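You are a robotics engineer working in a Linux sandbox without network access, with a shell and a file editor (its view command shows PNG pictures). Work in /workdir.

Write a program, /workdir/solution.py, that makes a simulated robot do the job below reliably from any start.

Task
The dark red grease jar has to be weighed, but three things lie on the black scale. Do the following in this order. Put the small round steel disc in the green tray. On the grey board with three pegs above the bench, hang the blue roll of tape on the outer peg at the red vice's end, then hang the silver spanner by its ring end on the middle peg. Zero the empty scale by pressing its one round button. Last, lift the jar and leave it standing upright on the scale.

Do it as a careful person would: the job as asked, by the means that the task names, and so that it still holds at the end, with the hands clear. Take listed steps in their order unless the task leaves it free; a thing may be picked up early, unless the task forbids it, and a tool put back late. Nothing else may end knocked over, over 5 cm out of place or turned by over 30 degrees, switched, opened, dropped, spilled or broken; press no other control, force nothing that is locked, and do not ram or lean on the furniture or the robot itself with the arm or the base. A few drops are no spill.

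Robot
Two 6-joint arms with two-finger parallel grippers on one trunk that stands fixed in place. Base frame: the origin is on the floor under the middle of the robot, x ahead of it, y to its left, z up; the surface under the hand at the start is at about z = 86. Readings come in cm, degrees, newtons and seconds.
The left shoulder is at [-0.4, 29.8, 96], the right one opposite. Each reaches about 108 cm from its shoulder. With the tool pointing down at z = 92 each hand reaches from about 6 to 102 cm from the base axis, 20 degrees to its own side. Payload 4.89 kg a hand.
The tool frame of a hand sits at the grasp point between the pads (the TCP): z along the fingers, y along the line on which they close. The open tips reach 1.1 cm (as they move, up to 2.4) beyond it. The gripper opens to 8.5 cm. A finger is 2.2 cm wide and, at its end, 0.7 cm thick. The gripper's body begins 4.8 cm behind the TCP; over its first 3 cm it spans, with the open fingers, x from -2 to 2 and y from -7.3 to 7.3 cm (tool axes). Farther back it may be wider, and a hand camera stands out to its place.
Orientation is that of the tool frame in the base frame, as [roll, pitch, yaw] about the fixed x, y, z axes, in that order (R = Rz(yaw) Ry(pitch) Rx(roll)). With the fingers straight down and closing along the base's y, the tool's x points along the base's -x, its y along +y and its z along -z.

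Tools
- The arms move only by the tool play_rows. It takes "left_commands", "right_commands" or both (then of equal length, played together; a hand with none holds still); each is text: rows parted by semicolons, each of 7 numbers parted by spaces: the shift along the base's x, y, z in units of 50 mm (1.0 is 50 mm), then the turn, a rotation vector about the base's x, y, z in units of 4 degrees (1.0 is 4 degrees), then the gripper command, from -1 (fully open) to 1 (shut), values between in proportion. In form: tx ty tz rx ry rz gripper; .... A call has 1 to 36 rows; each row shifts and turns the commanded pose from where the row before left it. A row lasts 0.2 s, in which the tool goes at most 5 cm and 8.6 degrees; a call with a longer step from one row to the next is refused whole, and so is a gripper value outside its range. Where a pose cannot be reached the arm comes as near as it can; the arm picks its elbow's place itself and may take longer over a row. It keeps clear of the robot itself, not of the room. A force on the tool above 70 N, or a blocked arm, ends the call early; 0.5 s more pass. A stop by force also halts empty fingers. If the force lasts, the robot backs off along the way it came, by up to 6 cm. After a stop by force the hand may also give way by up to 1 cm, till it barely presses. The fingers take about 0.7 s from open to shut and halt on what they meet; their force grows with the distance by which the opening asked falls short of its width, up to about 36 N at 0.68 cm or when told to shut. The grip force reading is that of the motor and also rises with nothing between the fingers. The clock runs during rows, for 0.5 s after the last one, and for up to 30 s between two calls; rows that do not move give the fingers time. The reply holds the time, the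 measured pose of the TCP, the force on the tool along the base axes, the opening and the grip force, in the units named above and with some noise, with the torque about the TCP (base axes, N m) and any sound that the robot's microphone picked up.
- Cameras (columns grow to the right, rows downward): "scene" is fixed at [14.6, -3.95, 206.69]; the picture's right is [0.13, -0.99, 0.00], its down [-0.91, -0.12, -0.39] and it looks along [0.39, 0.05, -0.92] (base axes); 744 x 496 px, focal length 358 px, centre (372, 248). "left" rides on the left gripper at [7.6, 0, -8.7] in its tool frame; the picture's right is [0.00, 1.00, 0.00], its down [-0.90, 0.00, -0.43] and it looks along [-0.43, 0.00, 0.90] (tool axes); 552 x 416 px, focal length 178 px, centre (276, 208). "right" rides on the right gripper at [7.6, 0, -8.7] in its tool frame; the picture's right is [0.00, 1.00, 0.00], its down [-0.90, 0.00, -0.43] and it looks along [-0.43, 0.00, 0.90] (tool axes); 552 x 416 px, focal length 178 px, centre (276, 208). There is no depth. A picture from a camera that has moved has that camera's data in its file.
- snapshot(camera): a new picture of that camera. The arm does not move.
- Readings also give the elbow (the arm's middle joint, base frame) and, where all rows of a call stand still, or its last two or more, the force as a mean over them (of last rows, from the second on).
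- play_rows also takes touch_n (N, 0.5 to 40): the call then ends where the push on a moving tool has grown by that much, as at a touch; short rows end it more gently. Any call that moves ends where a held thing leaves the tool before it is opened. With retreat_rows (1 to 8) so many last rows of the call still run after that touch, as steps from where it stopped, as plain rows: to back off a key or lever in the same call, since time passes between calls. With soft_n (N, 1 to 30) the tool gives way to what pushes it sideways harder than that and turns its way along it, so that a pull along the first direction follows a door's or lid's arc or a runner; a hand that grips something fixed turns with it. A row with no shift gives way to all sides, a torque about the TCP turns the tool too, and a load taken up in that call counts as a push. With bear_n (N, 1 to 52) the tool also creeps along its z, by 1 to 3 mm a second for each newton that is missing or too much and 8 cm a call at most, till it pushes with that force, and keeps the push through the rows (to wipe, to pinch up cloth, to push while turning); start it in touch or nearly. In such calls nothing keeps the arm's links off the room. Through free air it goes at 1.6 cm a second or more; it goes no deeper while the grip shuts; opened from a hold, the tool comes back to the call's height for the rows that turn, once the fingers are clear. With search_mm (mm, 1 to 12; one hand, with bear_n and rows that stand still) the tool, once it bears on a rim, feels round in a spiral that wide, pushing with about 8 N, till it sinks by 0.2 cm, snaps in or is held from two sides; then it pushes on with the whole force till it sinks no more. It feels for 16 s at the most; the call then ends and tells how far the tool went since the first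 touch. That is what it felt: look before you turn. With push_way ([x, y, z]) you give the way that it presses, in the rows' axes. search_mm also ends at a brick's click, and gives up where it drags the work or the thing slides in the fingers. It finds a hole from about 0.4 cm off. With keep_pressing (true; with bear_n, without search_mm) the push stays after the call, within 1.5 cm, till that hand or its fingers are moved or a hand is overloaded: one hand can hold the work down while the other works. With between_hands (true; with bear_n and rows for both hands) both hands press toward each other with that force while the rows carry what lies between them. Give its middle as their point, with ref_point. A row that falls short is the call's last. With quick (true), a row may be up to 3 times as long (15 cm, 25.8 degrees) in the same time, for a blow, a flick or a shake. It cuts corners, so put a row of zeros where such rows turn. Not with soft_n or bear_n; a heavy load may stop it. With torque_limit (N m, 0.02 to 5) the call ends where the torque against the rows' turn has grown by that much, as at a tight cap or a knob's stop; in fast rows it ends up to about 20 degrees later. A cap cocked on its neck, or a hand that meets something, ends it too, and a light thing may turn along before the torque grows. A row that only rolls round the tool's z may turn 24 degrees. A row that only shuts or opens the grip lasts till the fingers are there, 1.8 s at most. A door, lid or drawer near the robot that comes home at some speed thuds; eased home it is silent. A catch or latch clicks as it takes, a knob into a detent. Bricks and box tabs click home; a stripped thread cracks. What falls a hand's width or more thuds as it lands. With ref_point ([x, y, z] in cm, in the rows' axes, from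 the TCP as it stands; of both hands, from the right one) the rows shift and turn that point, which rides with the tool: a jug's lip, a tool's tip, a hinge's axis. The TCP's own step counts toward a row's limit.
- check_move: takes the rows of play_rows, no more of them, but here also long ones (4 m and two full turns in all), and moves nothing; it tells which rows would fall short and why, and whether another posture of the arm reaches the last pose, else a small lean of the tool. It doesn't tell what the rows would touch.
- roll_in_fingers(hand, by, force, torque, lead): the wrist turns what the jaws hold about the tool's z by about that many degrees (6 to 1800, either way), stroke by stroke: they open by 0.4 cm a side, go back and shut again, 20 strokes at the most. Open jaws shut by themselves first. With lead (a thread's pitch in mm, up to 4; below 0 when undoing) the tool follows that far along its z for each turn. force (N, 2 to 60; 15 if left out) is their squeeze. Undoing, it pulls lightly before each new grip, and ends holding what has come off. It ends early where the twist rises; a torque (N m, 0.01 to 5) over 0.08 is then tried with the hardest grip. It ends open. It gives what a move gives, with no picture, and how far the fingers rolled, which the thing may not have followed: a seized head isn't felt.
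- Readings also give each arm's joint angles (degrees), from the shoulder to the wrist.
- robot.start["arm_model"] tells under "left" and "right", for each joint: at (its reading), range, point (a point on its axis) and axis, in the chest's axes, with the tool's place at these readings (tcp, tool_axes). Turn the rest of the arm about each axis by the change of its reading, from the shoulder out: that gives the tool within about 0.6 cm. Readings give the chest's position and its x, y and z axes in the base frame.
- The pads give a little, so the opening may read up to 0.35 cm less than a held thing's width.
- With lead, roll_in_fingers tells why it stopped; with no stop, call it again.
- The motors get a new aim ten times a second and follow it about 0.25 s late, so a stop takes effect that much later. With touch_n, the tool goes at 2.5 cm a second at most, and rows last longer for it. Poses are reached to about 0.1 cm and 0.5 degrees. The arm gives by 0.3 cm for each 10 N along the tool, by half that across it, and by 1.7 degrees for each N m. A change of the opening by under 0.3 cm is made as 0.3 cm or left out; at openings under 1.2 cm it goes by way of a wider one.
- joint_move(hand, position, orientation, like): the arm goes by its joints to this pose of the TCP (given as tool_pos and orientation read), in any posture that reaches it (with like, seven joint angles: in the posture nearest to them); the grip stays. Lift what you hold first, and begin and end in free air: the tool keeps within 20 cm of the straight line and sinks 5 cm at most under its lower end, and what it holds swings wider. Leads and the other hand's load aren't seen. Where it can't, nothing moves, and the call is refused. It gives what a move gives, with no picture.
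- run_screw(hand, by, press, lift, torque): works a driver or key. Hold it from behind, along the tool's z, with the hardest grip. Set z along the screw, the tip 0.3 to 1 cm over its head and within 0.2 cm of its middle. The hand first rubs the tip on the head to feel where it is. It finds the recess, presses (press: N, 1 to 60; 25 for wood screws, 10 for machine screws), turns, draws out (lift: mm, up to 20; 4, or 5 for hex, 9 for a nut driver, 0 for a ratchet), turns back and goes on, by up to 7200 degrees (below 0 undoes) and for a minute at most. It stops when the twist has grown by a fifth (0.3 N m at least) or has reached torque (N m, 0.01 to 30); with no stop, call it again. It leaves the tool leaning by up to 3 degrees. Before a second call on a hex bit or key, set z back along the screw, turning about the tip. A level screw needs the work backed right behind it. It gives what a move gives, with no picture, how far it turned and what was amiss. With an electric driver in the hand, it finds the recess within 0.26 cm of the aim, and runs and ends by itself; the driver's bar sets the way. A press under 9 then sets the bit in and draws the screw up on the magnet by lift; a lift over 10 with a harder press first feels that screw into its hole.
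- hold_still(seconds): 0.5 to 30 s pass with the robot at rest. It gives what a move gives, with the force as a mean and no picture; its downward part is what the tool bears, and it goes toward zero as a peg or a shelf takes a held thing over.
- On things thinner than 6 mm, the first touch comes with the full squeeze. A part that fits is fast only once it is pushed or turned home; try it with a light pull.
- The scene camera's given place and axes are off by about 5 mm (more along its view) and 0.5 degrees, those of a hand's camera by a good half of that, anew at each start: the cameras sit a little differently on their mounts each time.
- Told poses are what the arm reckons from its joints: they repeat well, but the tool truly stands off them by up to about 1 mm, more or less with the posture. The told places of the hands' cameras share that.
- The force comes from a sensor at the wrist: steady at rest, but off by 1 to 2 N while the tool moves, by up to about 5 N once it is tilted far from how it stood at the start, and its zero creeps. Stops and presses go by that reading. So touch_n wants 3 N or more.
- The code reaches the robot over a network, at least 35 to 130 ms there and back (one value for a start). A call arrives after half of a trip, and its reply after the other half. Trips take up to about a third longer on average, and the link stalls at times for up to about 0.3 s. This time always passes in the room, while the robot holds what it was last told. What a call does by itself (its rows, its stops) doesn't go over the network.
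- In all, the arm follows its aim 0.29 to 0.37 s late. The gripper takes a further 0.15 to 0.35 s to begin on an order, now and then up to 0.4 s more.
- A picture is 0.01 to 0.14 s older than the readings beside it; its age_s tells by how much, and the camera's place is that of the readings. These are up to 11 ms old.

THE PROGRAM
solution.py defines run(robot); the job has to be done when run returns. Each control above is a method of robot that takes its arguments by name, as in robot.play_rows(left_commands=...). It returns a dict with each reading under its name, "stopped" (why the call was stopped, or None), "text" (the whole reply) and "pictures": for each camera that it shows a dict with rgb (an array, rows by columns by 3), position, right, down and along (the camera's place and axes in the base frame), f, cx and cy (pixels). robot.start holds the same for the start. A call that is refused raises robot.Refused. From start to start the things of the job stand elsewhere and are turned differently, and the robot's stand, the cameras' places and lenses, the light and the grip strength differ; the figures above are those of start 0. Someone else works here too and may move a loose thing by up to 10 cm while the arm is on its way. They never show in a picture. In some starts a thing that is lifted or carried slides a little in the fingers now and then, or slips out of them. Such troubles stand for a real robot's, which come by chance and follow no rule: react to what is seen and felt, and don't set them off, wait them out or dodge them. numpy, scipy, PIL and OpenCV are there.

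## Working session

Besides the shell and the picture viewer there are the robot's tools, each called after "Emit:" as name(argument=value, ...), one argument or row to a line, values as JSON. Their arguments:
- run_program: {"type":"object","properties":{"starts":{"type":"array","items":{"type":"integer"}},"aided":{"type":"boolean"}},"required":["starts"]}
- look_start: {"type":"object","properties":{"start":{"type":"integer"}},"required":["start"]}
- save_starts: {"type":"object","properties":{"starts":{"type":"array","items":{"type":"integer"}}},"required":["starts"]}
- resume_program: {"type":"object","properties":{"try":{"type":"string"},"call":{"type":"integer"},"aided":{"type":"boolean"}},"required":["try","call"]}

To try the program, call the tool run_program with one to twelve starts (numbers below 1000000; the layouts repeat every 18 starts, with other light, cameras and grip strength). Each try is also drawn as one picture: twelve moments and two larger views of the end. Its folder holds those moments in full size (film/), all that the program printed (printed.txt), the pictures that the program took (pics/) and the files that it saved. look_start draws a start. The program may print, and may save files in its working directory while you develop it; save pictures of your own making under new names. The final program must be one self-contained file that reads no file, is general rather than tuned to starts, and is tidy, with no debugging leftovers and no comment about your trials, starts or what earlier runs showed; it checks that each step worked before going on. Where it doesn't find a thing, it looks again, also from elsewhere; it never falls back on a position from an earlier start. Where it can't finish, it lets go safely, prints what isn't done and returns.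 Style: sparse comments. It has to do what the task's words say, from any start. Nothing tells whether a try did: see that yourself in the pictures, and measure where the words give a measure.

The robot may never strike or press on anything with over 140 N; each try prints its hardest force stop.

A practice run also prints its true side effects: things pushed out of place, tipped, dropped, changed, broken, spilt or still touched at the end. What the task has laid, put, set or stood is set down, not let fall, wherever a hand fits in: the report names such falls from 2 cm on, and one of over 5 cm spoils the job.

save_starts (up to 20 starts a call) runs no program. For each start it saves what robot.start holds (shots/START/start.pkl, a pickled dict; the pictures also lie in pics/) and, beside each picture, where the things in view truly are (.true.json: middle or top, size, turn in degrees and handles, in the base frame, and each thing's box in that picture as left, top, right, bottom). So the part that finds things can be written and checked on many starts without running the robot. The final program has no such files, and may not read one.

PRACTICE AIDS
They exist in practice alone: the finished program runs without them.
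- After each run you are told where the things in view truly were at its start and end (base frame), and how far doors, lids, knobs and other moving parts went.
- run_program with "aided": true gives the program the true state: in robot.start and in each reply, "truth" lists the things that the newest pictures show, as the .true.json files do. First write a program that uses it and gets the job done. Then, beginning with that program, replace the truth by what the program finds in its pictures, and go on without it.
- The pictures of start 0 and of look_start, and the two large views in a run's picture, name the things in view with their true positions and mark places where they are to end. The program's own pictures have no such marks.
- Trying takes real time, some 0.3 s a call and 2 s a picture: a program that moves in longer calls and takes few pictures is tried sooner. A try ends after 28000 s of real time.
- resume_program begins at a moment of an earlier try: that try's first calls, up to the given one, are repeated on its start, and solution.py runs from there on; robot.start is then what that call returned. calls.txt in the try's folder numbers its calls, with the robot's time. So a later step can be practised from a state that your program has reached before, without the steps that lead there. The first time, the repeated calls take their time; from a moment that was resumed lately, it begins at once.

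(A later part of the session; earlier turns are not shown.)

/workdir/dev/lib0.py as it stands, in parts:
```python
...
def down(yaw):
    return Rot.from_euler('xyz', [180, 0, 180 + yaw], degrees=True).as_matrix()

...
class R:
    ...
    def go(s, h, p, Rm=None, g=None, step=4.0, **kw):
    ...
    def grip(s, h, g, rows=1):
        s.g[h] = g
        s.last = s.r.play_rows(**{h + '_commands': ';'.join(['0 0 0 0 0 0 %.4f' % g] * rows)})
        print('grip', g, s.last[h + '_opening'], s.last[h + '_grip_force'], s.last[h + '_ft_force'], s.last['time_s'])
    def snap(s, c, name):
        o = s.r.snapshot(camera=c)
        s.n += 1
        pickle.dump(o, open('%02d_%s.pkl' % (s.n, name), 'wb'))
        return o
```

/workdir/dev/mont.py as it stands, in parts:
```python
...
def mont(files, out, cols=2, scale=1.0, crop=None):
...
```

View /tmp/v1.png

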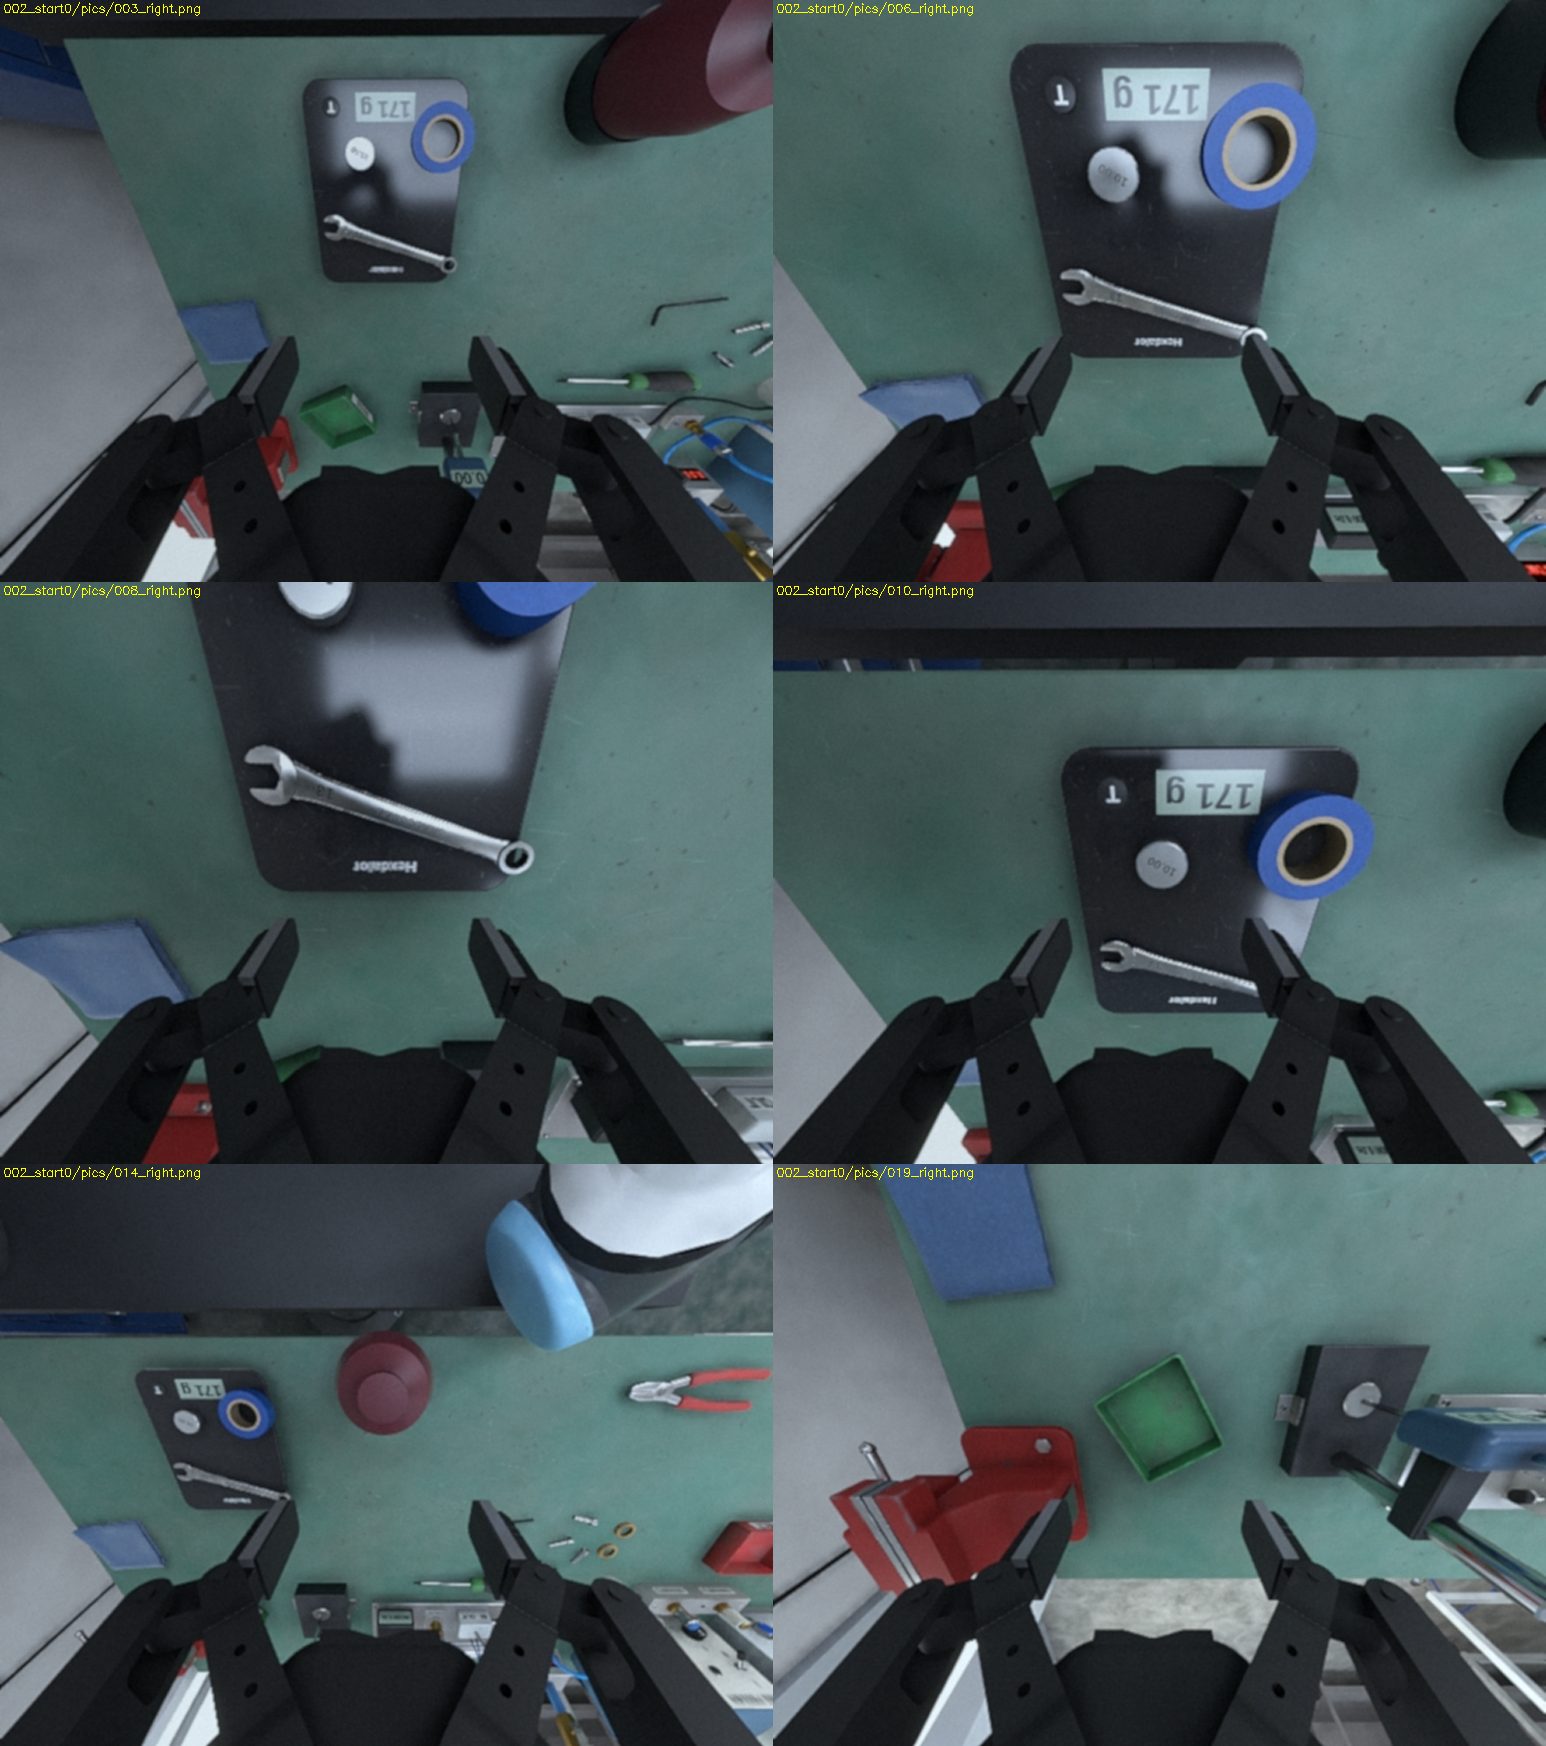

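View /tmp/v.png

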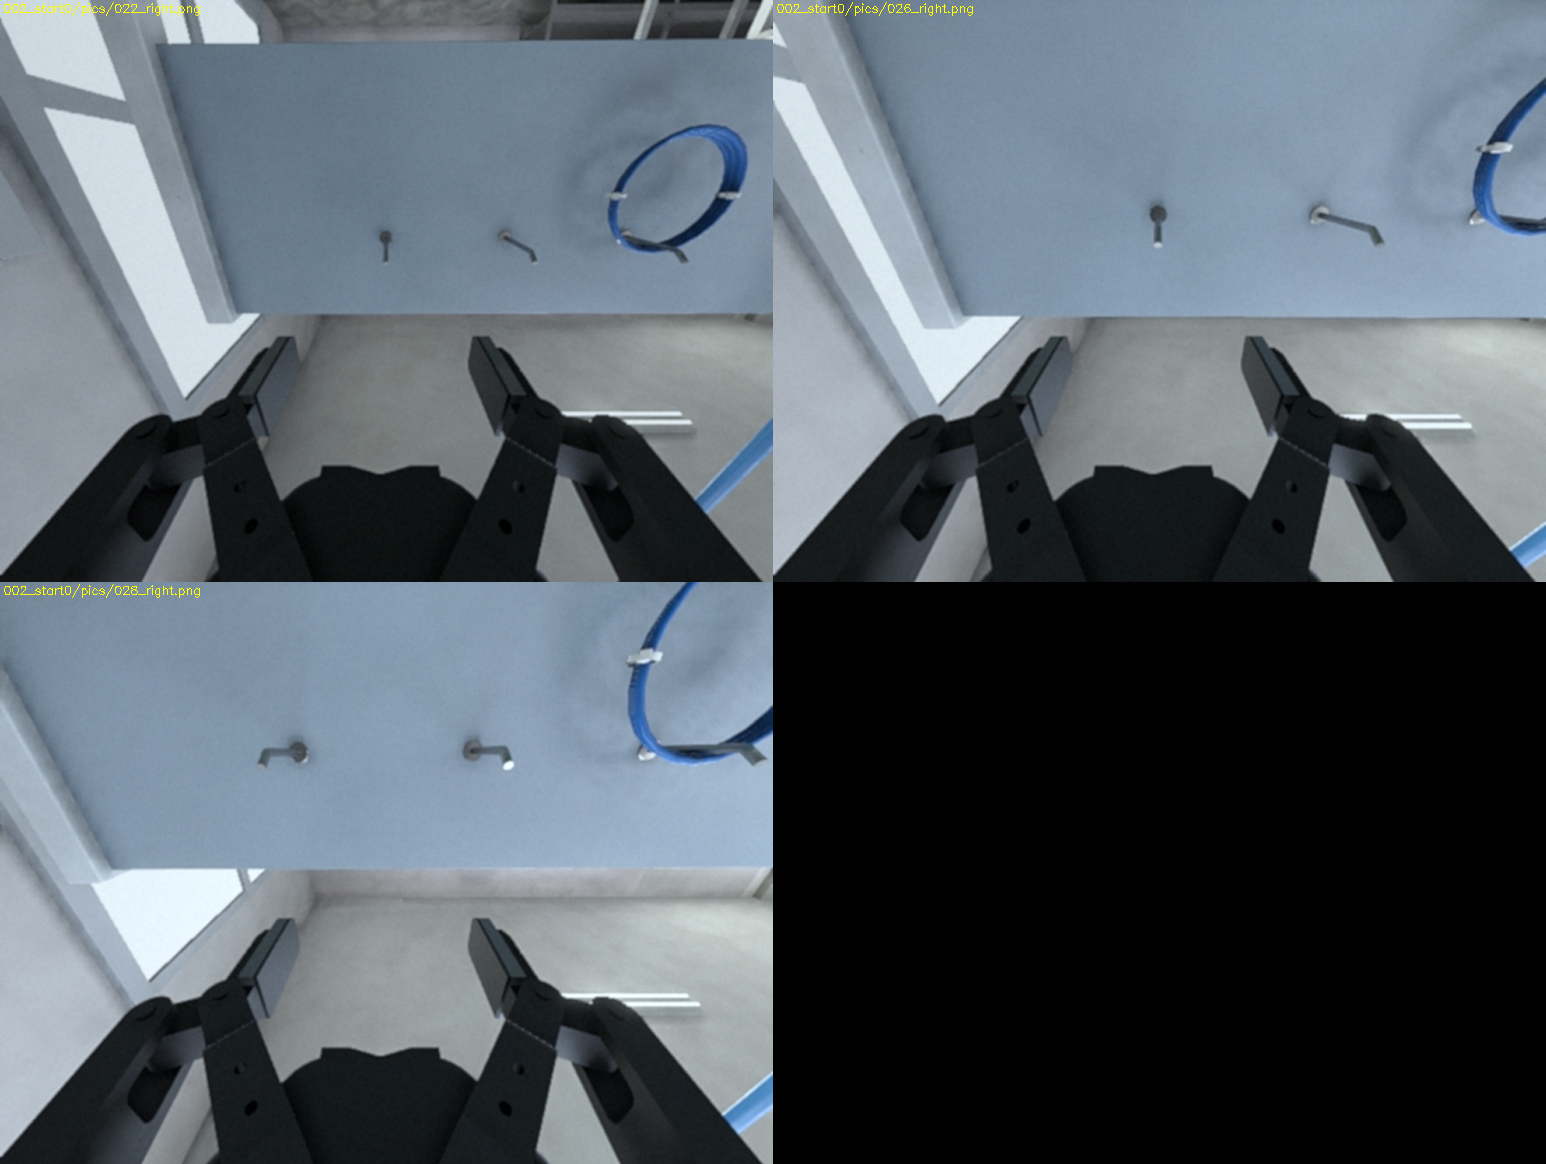

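```bash
cd /workdir; cat > dev/geo.py <<'EOF'
import pickle, cv2, numpy as np, json, glob
def load(f):
    o=pickle.load(open(f,'rb')); return list(o['pictures'].values())[0]
def loadpng(f):
    p=json.load(open(f[:-4]+'.json'))
    for k in ('position','right','down','along'): p[k]=np.array(p[k],float)
    p['rgb']=cv2.imread(f)[:,:,::-1].copy(); return p
def proj(p,X):
    d=np.asarray(X,float)-p['position']; z=d@p['along']
    return np.stack([p['cx']+p['f']*(d@p['right'])/z,p['cy']+p['f']*(d@p['down'])/z],-1)
def ray(p,u,v):
    d=p['along']+p['right']*(u-p['cx'])/p['f']+p['down']*(v-p['cy'])/p['f']; return d/np.linalg.norm(d)
def tri(obs):
    A=np.zeros((3,3)); b=np.zeros(3)
    for p,u,v in obs:
        d=ray(p,u,v); M=np.eye(3)-np.outer(d,d); A+=M; b+=M@p['position']
    X=np.linalg.solve(A,b); return X,[np.round(proj(p,X)-[u,v],1) for p,u,v in obs]
def ortho(p,c,z,half,res):
    n=int(2*half*res); t=(np.arange(n)+.5)/res-half
    X=np.stack(np.broadcast_arrays(c[0]-t[:,None],c[1]-t[None,:],z),-1)
    uv=proj(p,X).astype(np.float32)-0.5
    return cv2.remap(p['rgb'],uv[...,0],uv[...,1],cv2.INTER_CUBIC)
def grid(im,c,half,res,step=1):
    im=im.copy()
    for k in np.arange(np.ceil(c[0]-half),c[0]+half,step):
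        r=int((c[0]+half-k)*res); im[r:r+1,::6]=(255,255,0); cv2.putText(im,'%d'%k,(0,r),0,.35,(255,255,0))
    for k in np.arange(np.ceil(c[1]-half),c[1]+half,step):
        r=int((c[1]+half-k)*res); im[::6,r:r+1]=(255,255,0); cv2.putText(im,'%d'%k,(r,10),0,.35,(255,255,0))
    return im
EOF
python3 -c "
import sys; sys.path.insert(0,'dev')
from geo import *; from mont import mont
D='runs/002_start0/'
a=grid(ortho(load(D+'03_span.pkl'),(40.4,-9.2),88.3,10,40),(40.4,-9.2),10,40)
b=grid(ortho(load(D+'02_scale10.pkl'),(34.7,-10),87.8,12.5,32),(34.7,-10),12.5,32)
ims=[a[:,:,::-1],b[:,:,::-1]]
for f in ['09_peg_near','10_peg_side','11_peg_side2']:
    p=load(D+f+'.pkl'); print(p['position'],p['right'],p['down'],p['along'])
mont(ims,'/tmp/v.png',2)
ims=[cv2.resize(load(D+f+'.pkl')['rgb'][90:200,160:552,::-1],None,fx=4,fy=4,interpolation=cv2.INTER_CUBIC) for f in ['09_peg_near','10_peg_side','11_peg_side2']]
cv2.imwrite('/tmp/v1.png',np.vstack(ims))
"
```

```text
[ 71.33 -12.11 128.36] [-0.0028  1.     -0.004 ] [-0.4305  0.0024  0.9026] [0.9026 0.0042 0.4306]
[ 71.35  -3.82 132.39] [0.0048 1.     0.0051] [-0.4308 -0.0025  0.9024] [ 0.9024 -0.0065  0.4308]
[ 71.31 -19.98 132.34] [0.0029 1.     0.0059] [-0.4326 -0.004   0.9015] [ 0.9016 -0.0052  0.4326]
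```

View /tmp/v.png

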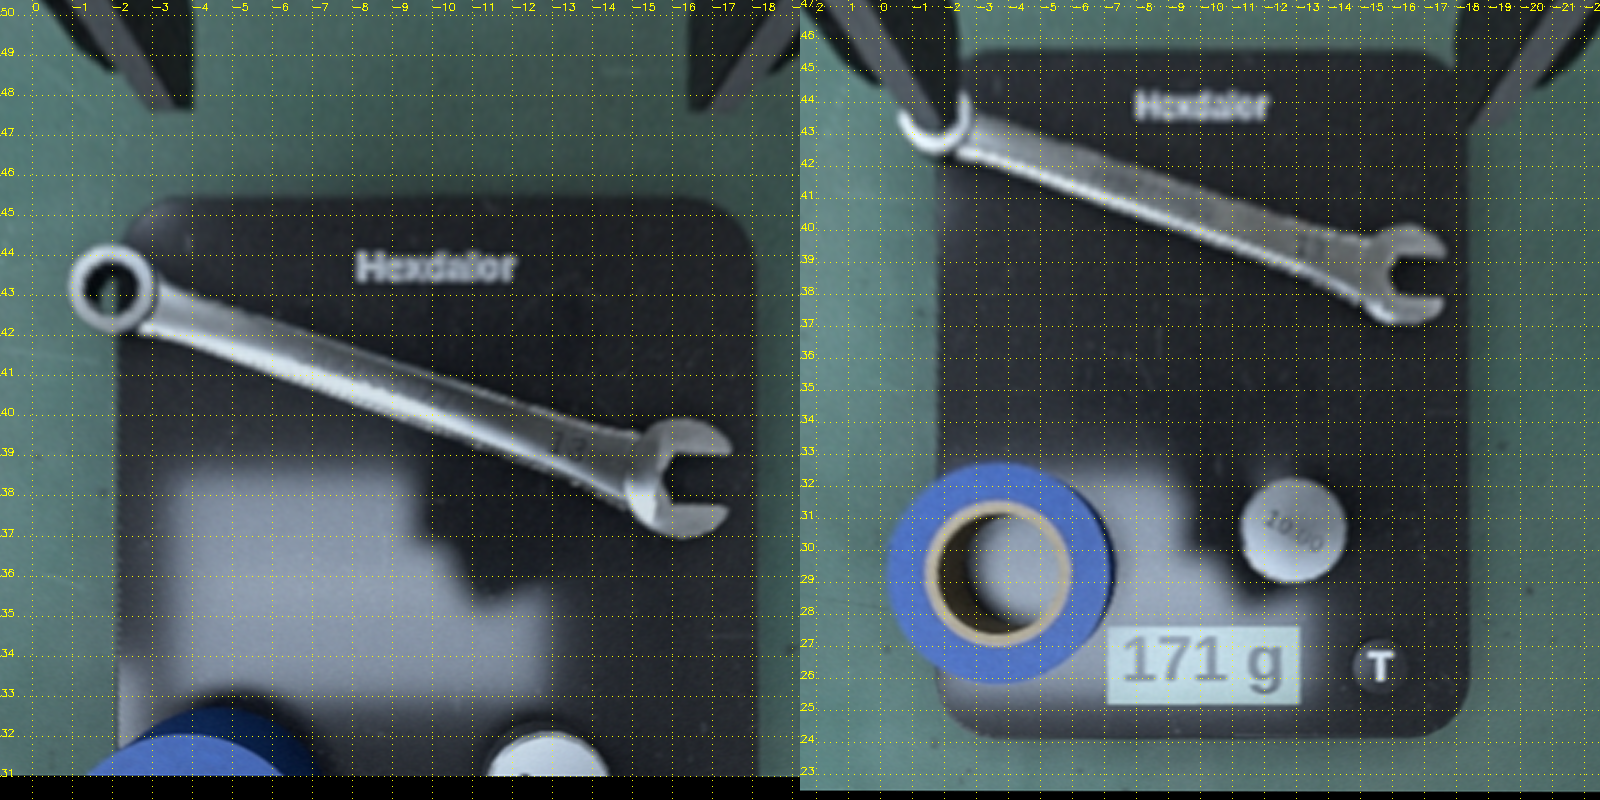

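View /tmp/v1.png

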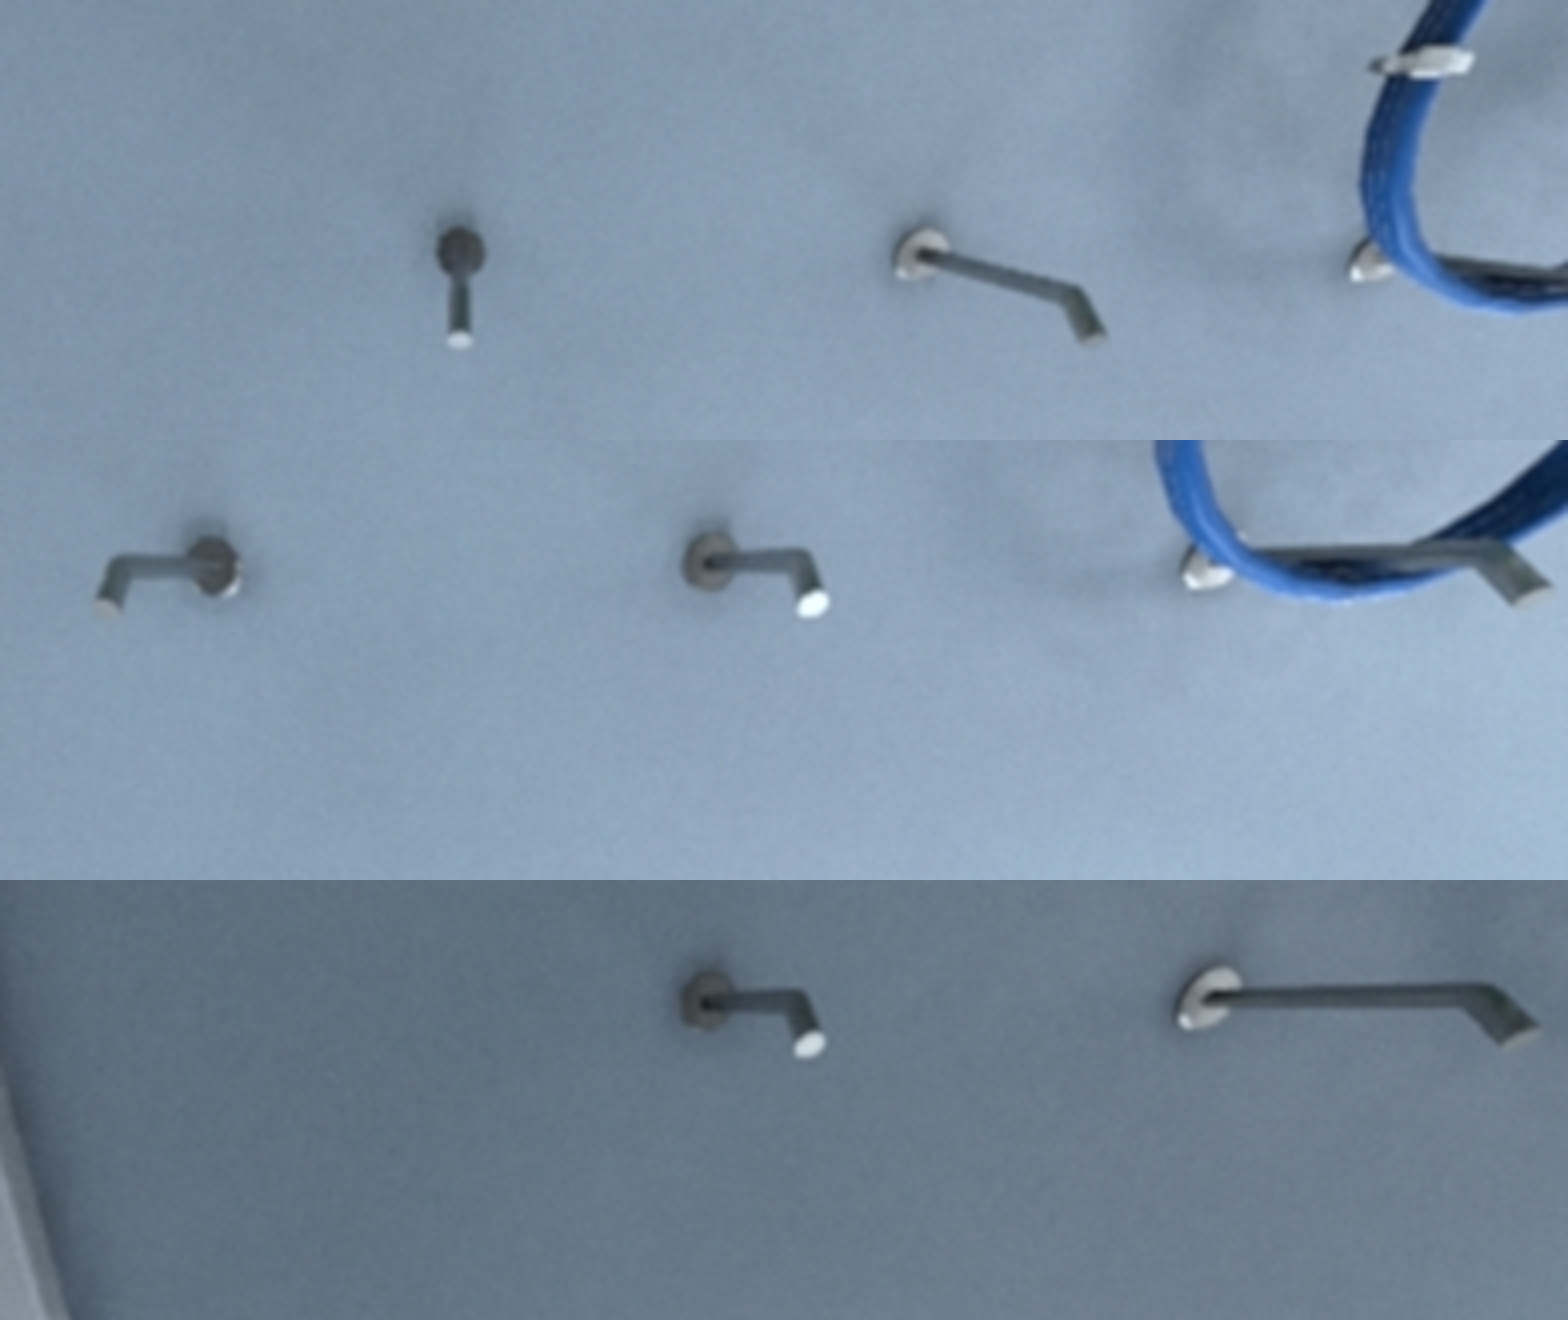

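```bash
cd /workdir; python3 -c "
import sys; sys.path.insert(0,'dev')
from geo import *
D='runs/002_start0/'
A,B,C=[load(D+f+'.pkl') for f in ['09_peg_near','10_peg_side','11_peg_side2']]
def px(k,x,y): return [A,B,C][k],160+x/4,90+(y-440*k)/4
print('R tip',tri([px(0,459,339),px(1,108,606),px(2,809,1044)]))
print('R bend',tri([px(1,120,567),px(2,797,1000)]))
print('R base',tri([px(0,461,251),px(1,211,566),px(2,708,1002)]))
print('M tip',tri([px(0,1092,338),px(1,812,603),px(2,1521,1034)]))
print('M bend',tri([px(0,1072,296),px(1,801,560),px(2,1478,995)]))
print('M base',tri([px(0,925,255),px(1,710,562),px(2,1212,997)]))
"
python3 - <<'EOF'
import sys; sys.path.insert(0,'/workdir/dev')
from geo import *; from mont import mont
import pickle
ims=[]
for i in [0,4,13,17]:
    s=pickle.load(open(f'/workdir/shots/{i}/start.pkl','rb'))
    for c in ['left','right']:
        ims.append(s['pictures'][c]['rgb'][:300,:,::-1].copy())
mont(ims,'/tmp/v.png',2,1.4)
EOF
```

```text
R tip (array([ 89.17161245, -12.1317023 , 133.09975535]), [array([ 0.4, -0.2]), array([-0.3,  0.3]), array([-0.2, -0. ])])
R bend (array([ 90.24335712, -12.12397597, 132.22239199]), [array([-0.1, -0.4]), array([-0.1,  0.4])])
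R base (array([ 97.10356511, -12.14720034, 132.16412286]), [array([-0.1,  0.3]), array([ 0.1, -0.3]), array([-0., -0.])])
M tip (array([ 89.2008252 ,   4.03948716, 133.04615723]), [array([ 0.6, -0.1]), array([-0.2, -0.5]), array([-0.8,  0.7])])
M bend (array([ 90.38874116,   4.11244548, 132.20121372]), [array([ 0.4, -0.3]), array([-0.2,  0.1]), array([-0.2,  0.3])])
M base (array([ 96.95938789,   3.97860212, 132.15469225]), [array([-0.2, -0.2]), array([ 0.1, -0.1]), array([0.2, 0.3])])
```

View /tmp/v.png

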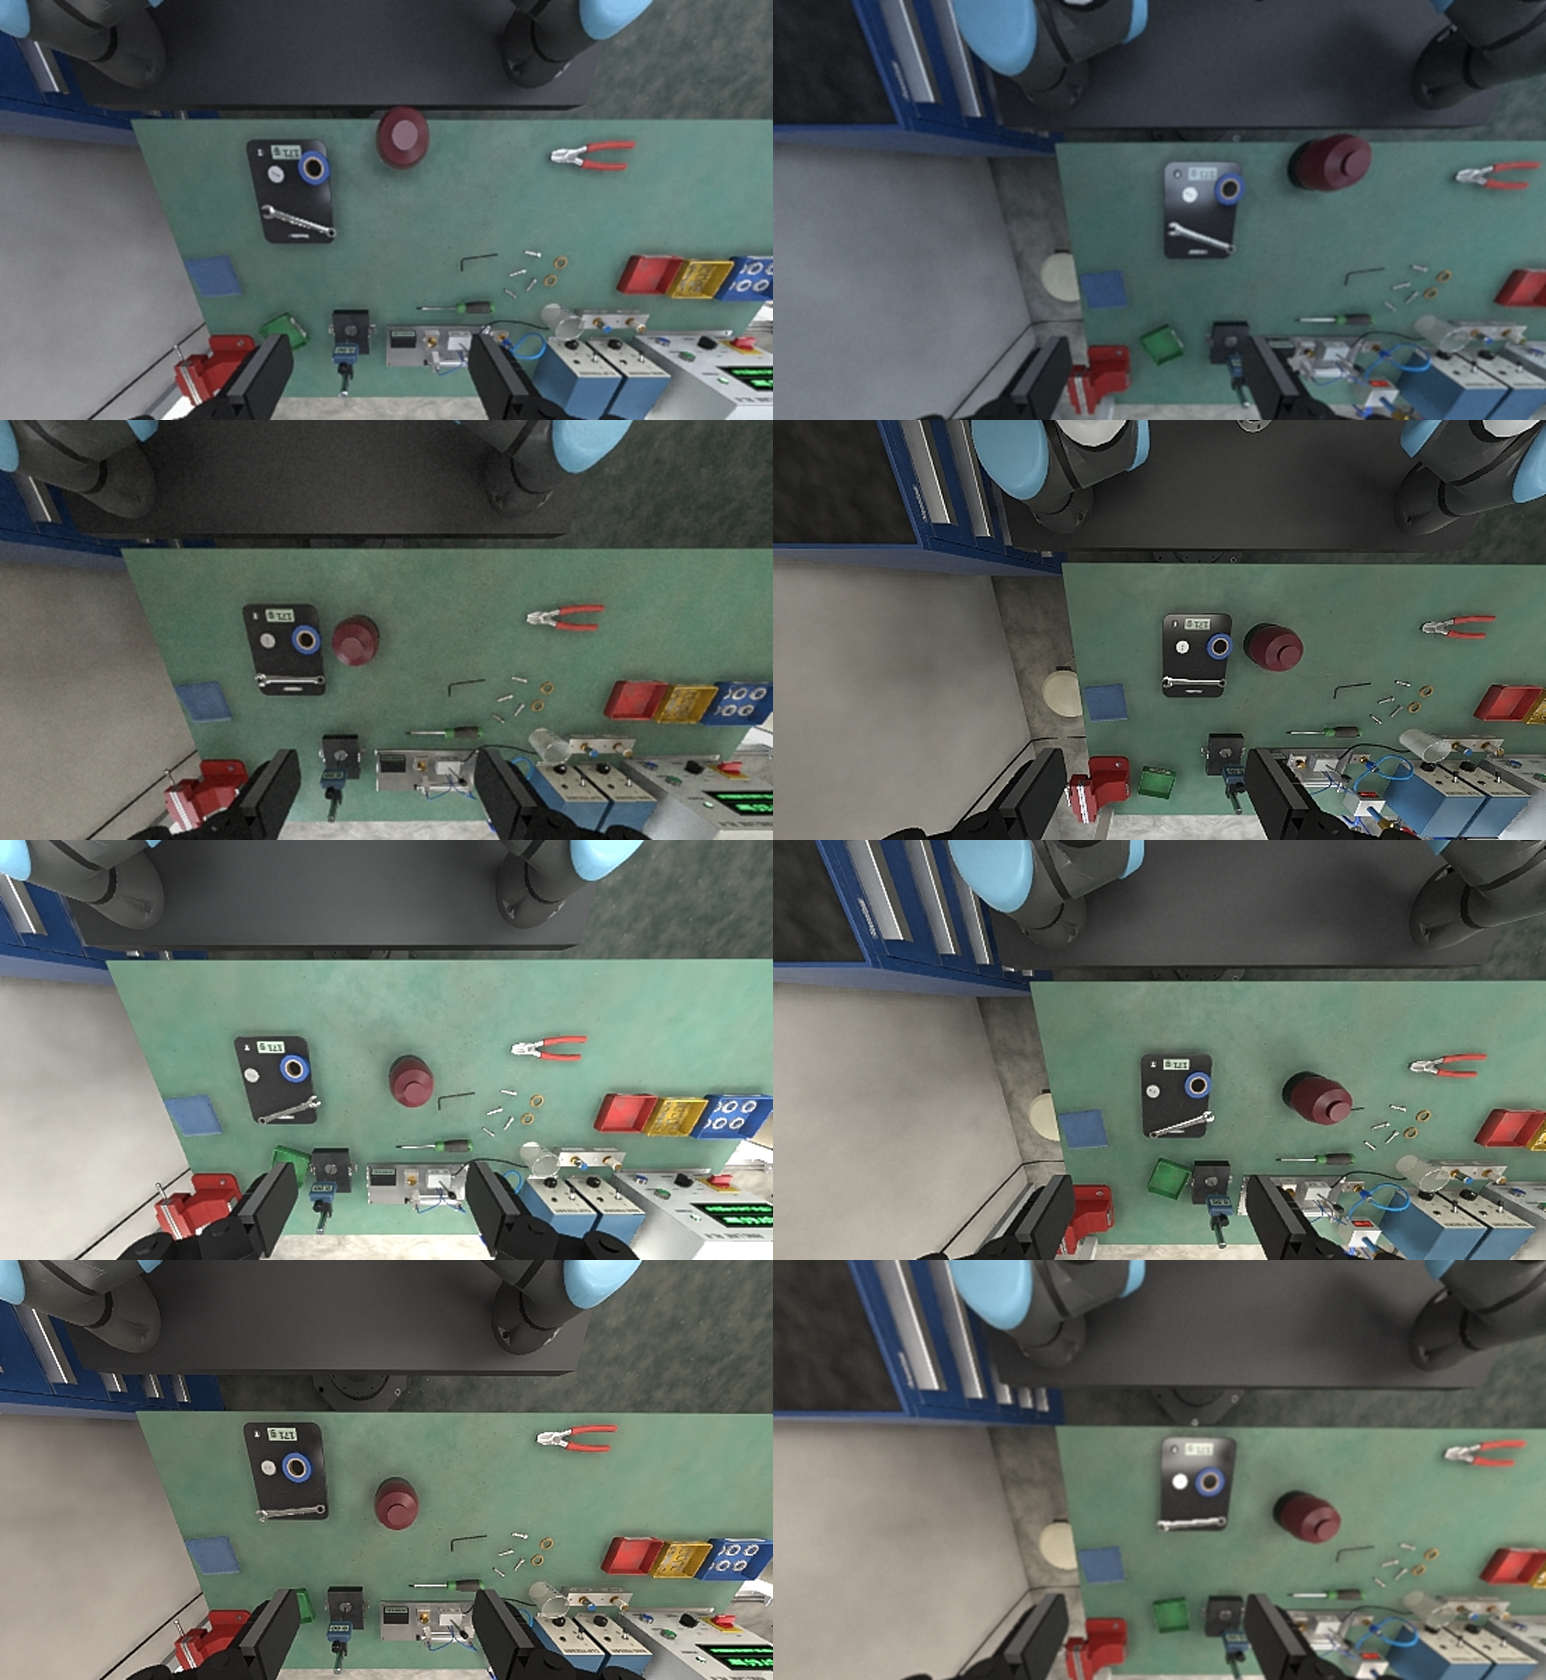

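```bash
cd /workdir; cat dev/lib0.py > solution.py; cat >> solution.py <<'EOF'

def pose(spin, lift=0, head=0):
    return Rot.from_euler('zyz', [spin - head, -lift, head], degrees=True).as_matrix() @ np.diag([-1., 1, -1])

def run(robot):
    r = R(robot)
    def z(n=1, h='right'):
        r.last = robot.play_rows(**{h + '_commands': ';'.join(['0 0 0 0 0 0 %f' % r.g[h]] * n)})
        print('  zero', r.last[h + '_tool_pos'], r.last[h + '_orientation'], r.last[h + '_ft_force'])
    r.go('right', [58, -24, 110], down(0)); z(); z(); z(5)
    r.go('right', [58, -24, 92], down(0)); z(); z()
    for g in (-1, -0.5, 0, 0.3, 0.6, 1):
        r.grip('right', g)
        r.go('right', [58, -24, 89.2])
        r.go('right', [58, -24, 86.5], step=0.1, touch_n=3); z(3)
        print(r.last['text'] if g == 1 else '')
        r.go('right', [58, -24, 90])
    r.grip('right', -1)
    r.go('right', [50, -20, 105], pose(0, 0))
    r.go('right', [58, -18, 103], pose(90, 0))
    r.go('right', [58, -18, 110], pose(170, 0))
    r.go('right', [58, -18, 108], pose(180, 50)); r.snap('right', 'gauge_a'); r.snap('left', 'leftview')
    r.go('right', [58, 0, 114], pose(180, 50)); r.snap('right', 'gauge_b')
    r.go('left', [40, 30, 112], pose(90, 0))
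    r.go('left', [36, 26, 104], pose(90, 45, -135) ); r.snap('left', 'jar_side')
    r.go('left', [40, 30, 112], pose(90, 0))
    r.go('left', [50, 24, 120], pose(90, 60, -90) ); r.snap('left', 'hand_side')
    r.go('left', [40, 40, 130], pose(0, 0))
    r.go('right', [70, 0, 140], pose(180, 60)); r.snap('right', 'board')
    r.go('right', [76, 0, 132], pose(180, 50)); r.snap('right', 'board2')
    r.go('right', [76, 0, 132], pose(180, 75)); r.snap('right', 'board3')
    r.snap('scene', 'scene')
EOF
```

```text
(no output)
```

Emit:
run_program(
  starts=[0],
)

```text
start 0: the program ran to its end; ended at 88 s after 60 calls; force stops 0; side effects: none; picture: runs/003_start0/film.png
truly, at the start (base frame, cm): steel setting disc middle [30.3, -12.7, 88.3], turned -120.0 degrees; green pass tray middle [72.7, -18.7, 87.5], turned -151.0 degrees; insulating tape middle [29.1, -4.2, 88.7], turned 166.0 degrees; right peg top [93.0, -12.0, 132.3], turned -90.0 degrees; spanner middle [40.4, -9.2, 88.2], turned -108.0 degrees; middle peg top [93.0, 4.0, 132.3], turned -90.0 degrees; parts scale tare button middle [26.1, -15.5, 87.9], slid to -0.0 (shut 0.0, open 0.2); grease jar middle [24.5, 13.9, 93.5], turned -13.0 degrees; parts scale pan top [36.5, -10.0, 87.8], turned -90.0 degrees
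truly, at the end (base frame, cm): steel setting disc middle [30.3, -12.7, 88.3], turned -120.0 degrees; green pass tray middle [72.7, -18.7, 87.5], turned -151.0 degrees; insulating tape middle [29.1, -4.2, 88.7], turned 166.0 degrees; right peg top [93.0, -12.0, 132.3], turned -90.0 degrees; spanner middle [40.4, -9.2, 88.2], turned -108.0 degrees; middle peg top [93.0, 4.0, 132.3], turned -90.0 degrees; grease jar middle [24.5, 13.9, 93.5], turned -13.0 degrees; parts scale pan top [36.5, -10.0, 87.8], turned -90.0 degrees; tied hose coil middle [93.3, 20.0, 126.5], turned -90.0 degrees; gauge plunger middle [70.0, 1.0, 98.5], slid to -0.0 (shut 0.0, open 4.0)
truly, parts that move: parts scale tare button slides from 0 (shut) to 2 (open) mm: -0 at the start, -0 to -0 on the way, -0 at the end; gauge plunger slides from 0 (shut) to 40 (open) mm: -0 at the start, -0 to -0 on the way, -0 at the end; vice jaw slides from 0 (shut) to 80 (open) mm: -0 at the start, -0 to -0 on the way, -0 at the end; vice screw bar turns from 0 (shut) to 200 (open) degrees: -0 at the start, -0 to -0 on the way, -0 at the end; throttle knob turns from -90 (shut) to 90 (open) degrees: 90 at the start, 90 to 90 on the way, 90 at the end; hand valve lever turns from -20 (shut) to 20 (open) degrees: -20 at the start, -20 to -20 on the way, -20 at the end; test cylinder rod slides from 0 (shut) to 60 (open) mm: 0 at the start, 0 to 0 on the way, 0 at the end
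0.0, 111.0, 128.1, 90.0, 4.9]
right_elbow: [18.29, -40.21, 136.7]
right joints allow a turn about the tool's z of: [170.0, -180.0]
chest position: [-0.0, 0.01, 95.98]
chest axes: [[1.0, 0.0, 0.0], [0.0, 1.0, 0.0], [0.0, 0.0, 1.0]]
go right [ 58 -24  90] -> [57.97, -23.95, 89.99] [180.0, 0.2, -180.0] [5.1, 15.5, 0.0, 110.0, 125.7, 90.0, 5.1] F [0.0, 0.6, -0.6] op 0.0 26.6 None [] 56.6
grip -1 8.53 0.1 [0.2, 0.5, -0.6] 58.5
go right [ 50 -20 105] -> [50.02, -20.04, 104.99] [-179.9, 0.0, -180.0] [10.8, -1.0, 0.0, 104.7, 103.7, 90.1, 10.8] F [0.5, -0.5, -0.6] op 8.53 0.0 None [] 60.2
go right [ 58 -18 103] -> [58.03, -17.96, 102.98] [180.0, -0.4, -89.9] [11.4, 10.9, 0.0, 94.6, 105.5, 90.4, -78.7] F [0.3, 0.2, 0.1] op 8.53 0.0 None [] 63.3
go right [ 58 -18 110] -> [58.07, -17.94, 110.01] [179.9, -0.1, -10.2] [11.4, 9.1, 0.0, 86.4, 95.6, 90.1, -158.4] F [0.2, -0.2, -0.5] op 8.53 0.0 None [] 66.0
go right [ 58 -18 108] -> [57.96, -18.02, 107.91] [180.0, -49.8, 0.1] [16.6, 0.3, 0.0, 124.7, 173.5, 102.5, -169.2] F [-0.1, -0.5, 0.0] op 8.53 0.0 None [] 68.1
go right [ 58   0 114] -> [58.01, 0.02, 114.05] [179.6, -50.0, 0.0] [37.1, 11.7, 0.0, 100.6, 155.6, 117.9, -154.0] F [-0.1, -0.6, 0.0] op 8.53 0.0 None [] 69.9
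go left [ 40  30 112] -> [39.97, 30.0, 111.88] [179.8, -0.2, -90.0] [-2.6, -21.7, 0.0, 110.8, 88.9, 89.8, 87.5] F [0.2, -0.1, 0.2] op 8.53 0.1 None [] 73.1
go left [ 36  26 104] -> [35.98, 25.94, 104.17] [144.8, -29.9, -80.1] [-13.2, -7.3, 0.0, 112.7, 65.2, 68.0, 69.0] F [-1.4, -0.2, -0.1] op 8.53 0.0 None [] 75.0
go left [ 40  30 112] -> [40.01, 30.1, 111.9] [-179.8, 0.0, -90.1] [-2.5, -21.8, 0.0, 110.9, 89.3, 90.0, 87.3] F [-0.4, -0.2, -0.6] op 8.53 0.0 None [] 77.0
go left [ 50  24 120] -> [50.07, 24.05, 120.02] [-179.7, -59.6, -90.6] [-21.4, -7.5, 0.0, 98.2, 58.7, 36.7, 51.8] F [-0.7, 0.4, 0.7] op 8.53 0.1 None [] 79.3
go left [ 40  40 130] -> [39.97, 39.99, 130.06] [-179.7, -0.3, -179.8] [-19.9, -18.4, 0.0, 81.1, 62.4, 89.8, -19.7] F [-0.3, -0.3, -0.5] op 8.53 0.1 None [] 82.7
go right [ 70   0 140] -> [70.01, -0.08, 140.06] [-179.9, -59.8, -0.2] [31.4, 20.1, 0.0, 58.0, 133.9, 116.8, -162.8] F [-0.4, -0.5, -0.1] op 8.53 0.0 None [] 85.0
go right [ 76   0 132] -> [75.98, 0.06, 131.96] [179.7, -50.1, 0.6] [27.6, 27.3, 0.0, 53.2, 127.3, 110.7, -161.9] F [-1.2, 0.2, 0.6] op 8.53 0.1 None [] 86.3
go right [ 76   0 132] -> [76.06, 0.01, 132.0] [-178.5, -75.1, -1.6] [29.7, 27.4, 0.0, 70.0, 170.4, 118.6, -171.3] F [-0.5, -0.7, -0.4] op 8.53 0.0 None [] 87.9
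```

```bash
cd /workdir; cut -c1-200 runs/003_start0/printed.txt | sed 's/\[[-0-9., ]*, 0.0, [-0-9., ]*\] F/F/' | head -52; python3 -c "
import sys; sys.path.insert(0,'dev')
from geo import *; from mont import mont
fs=sorted(glob.glob('runs/003_start0/*.pkl')); print(fs)
mont([load(f)['rgb'][:,:,::-1].copy() for f in fs],'/tmp/v.png',3,1)
"
```

```text
go right [ 58 -24 110] -> [57.92, -24.0, 109.99] [-180.0, -0.2, -180.0] F [0.1, -0.1, 0.1] op 8.53 0.0 None [] 2.7
  zero [57.93, -24.0, 109.97] [180.0, 0.0, -180.0] [-0.1, -0.2, -0.1]
  zero [57.93, -24.0, 109.97] [180.0, 0.0, -180.0] [0.0, -0.3, -0.1]
  zero [57.93, -24.0, 109.97] [180.0, 0.0, -180.0] [0.0, -0.1, 0.0]
go right [ 58 -24  92] -> [58.01, -23.98, 91.98] [180.0, -0.1, -180.0] F [-0.2, -0.3, 0.3] op 8.53 0.0 None [] 7.9
  zero [58.01, -23.98, 92.01] [180.0, 0.0, -180.0] [-0.1, -0.3, 0.0]
  zero [58.01, -23.98, 92.0] [180.0, 0.0, -180.0] [-0.2, 0.0, 0.0]
grip -1 8.53 0.2 [0.2, -0.2, 0.0] 10.8
go right [ 58.  -24.   89.2] -> [57.92, -23.97, 89.19] [180.0, -0.1, -180.0] F [0.6, 0.3, 0.4] op 8.53 0.1 None [] 11.7
go right [ 58.  -24.   86.5] -> [57.99, -23.97, 87.45] [-179.8, 0.0, 180.0] F [0.0, 0.8, 1.7] op 8.53 0.3 stopped in row 21 (right hand): the force on the too
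  zero [57.99, -23.97, 87.46] [-179.9, 0.0, 180.0] [-0.1, 0.7, 1.4]

go right [ 58 -24  90] -> [57.96, -24.07, 89.94] [-180.0, 0.0, -180.0] F [0.2, -0.4, -0.4] op 8.53 0.1 None [] 18.7
grip -0.5 6.43 0.1 [0.1, 0.0, -0.3] 20.0
go right [ 58.  -24.   89.2] -> [58.07, -23.96, 89.21] [-180.0, 0.0, -180.0] F [0.1, -0.6, 0.7] op 6.43 0.1 None [] 20.9
go right [ 58.  -24.   86.5] -> [58.06, -23.96, 87.75] [-180.0, 0.0, -180.0] F [0.1, -0.4, 0.4] op 6.43 0.0 stopped in row 17 (right hand): the force on the t
  zero [58.06, -23.96, 87.75] [-180.0, 0.0, -180.0] [0.1, -0.8, -0.1]

go right [ 58 -24  90] -> [57.95, -24.0, 89.96] [-180.0, 0.0, -180.0] F [0.0, 0.3, -0.2] op 6.43 0.1 None [] 26.9
grip 0 4.25 0.0 [0.1, 0.1, -0.1] 28.4
go right [ 58.  -24.   89.2] -> [58.06, -23.98, 89.22] [-180.0, 0.0, -180.0] F [-0.1, 0.0, 0.1] op 4.25 0.1 None [] 29.4
go right [ 58.  -24.   86.5] -> [58.04, -23.98, 88.19] [-180.0, 0.0, -180.0] F [0.1, -0.1, 0.8] op 4.25 0.0 stopped in row 13 (right hand): the force on the t
  zero [58.05, -23.98, 88.2] [-180.0, 0.0, -180.0] [0.3, -0.2, 0.5]

go right [ 58 -24  90] -> [57.96, -24.03, 90.03] [-180.0, 0.1, -180.0] F [0.1, -0.2, -0.6] op 4.25 0.0 None [] 34.7
grip 0.3 3.03 0.1 [0.2, -0.2, -0.6] 36.0
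go right [ 58.  -24.   89.2] -> [57.94, -24.01, 89.1] [-180.0, 0.0, -180.0] F [0.0, -0.2, 0.2] op 3.03 0.1 None [] 36.9
go right [ 58.  -24.   86.5] -> [58.02, -23.99, 88.31] [-180.0, 0.0, -180.0] F [0.0, -0.2, 0.3] op 3.03 0.0 stopped in row 12 (right hand): the force on the t
  zero [58.02, -23.99, 88.31] [-180.0, 0.1, -180.0] [0.0, -0.5, 0.0]

go right [ 58 -24  90] -> [58.03, -23.96, 90.0] [-180.0, 0.1, -180.0] F [0.4, -0.4, -0.8] op 3.03 0.0 None [] 42.0
grip 0.6 1.73 0.1 [0.1, -0.2, -0.8] 43.3
go right [ 58.  -24.   89.2] -> [57.95, -24.12, 89.13] [-180.0, 0.1, -180.0] F [0.4, 0.0, 0.1] op 1.73 0.1 None [] 44.2
go right [ 58.  -24.   86.5] -> [57.97, -24.11, 88.39] [-180.0, 0.1, -180.0] F [0.2, 0.1, 0.4] op 1.73 0.0 stopped in row 12 (right hand): the force on the to
  zero [57.97, -24.11, 88.39] [-180.0, 0.1, -180.0] [0.0, 0.2, 0.4]

go right [ 58 -24  90] -> [57.97, -23.94, 90.06] [-180.0, 0.1, -180.0] F [-0.2, 0.2, -0.7] op 1.73 0.1 None [] 49.3
grip 1 0.0 25.9 [0.0, 0.0, -0.4] 50.6
go right [ 58.  -24.   89.2] -> [58.03, -24.04, 89.17] [-180.0, 0.1, -180.0] F [0.3, 0.0, 0.0] op 0.0 26.8 None [] 51.5
go right [ 58.  -24.   86.5] -> [57.99, -24.06, 88.37] [-180.0, 0.1, -180.0] F [0.3, 0.2, 1.1] op 0.0 26.6 stopped in row 11 (right hand): the force on the to
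  zero [57.99, -24.06, 88.37] [-180.0, 0.1, -180.0] [0.0, 0.1, 0.7]
time_s: 55.7
left_tool_pos: [37.32, 10.56, 139.3]
left_orientation: [-180.0, 0.0, -180.0]
left_ft_force: [-0.2, 0.3, 0.2]
left_mean force: [-0.22, 0.11, 0.04]
left_torque: [-0.04, -0.04, -0.01]
left_opening: 8.53
left_grip_force: 0.0
left_joint angles: [27.5, 2.9, 0.0, 47.4, 50.3, 90.0, 27.5]
left_elbow: [7.61, 40.38, 138.42]
right_tool_pos: [57.99, -24.06, 88.37]
['runs/003_start0/01_gauge_a.pkl', 'runs/003_start0/02_leftview.pkl', 'runs/003_start0/03_gauge_b.pkl', 'runs/003_start0/04_jar_side.pkl', 'runs/003_start0/05_hand_side.pkl', 'runs/003_start0/06_board.pkl', 'runs/003_start0/07_board2.pkl', 'runs/003_start0/08_board3.pkl', 'runs/003_start0/09_scene.pkl']
```

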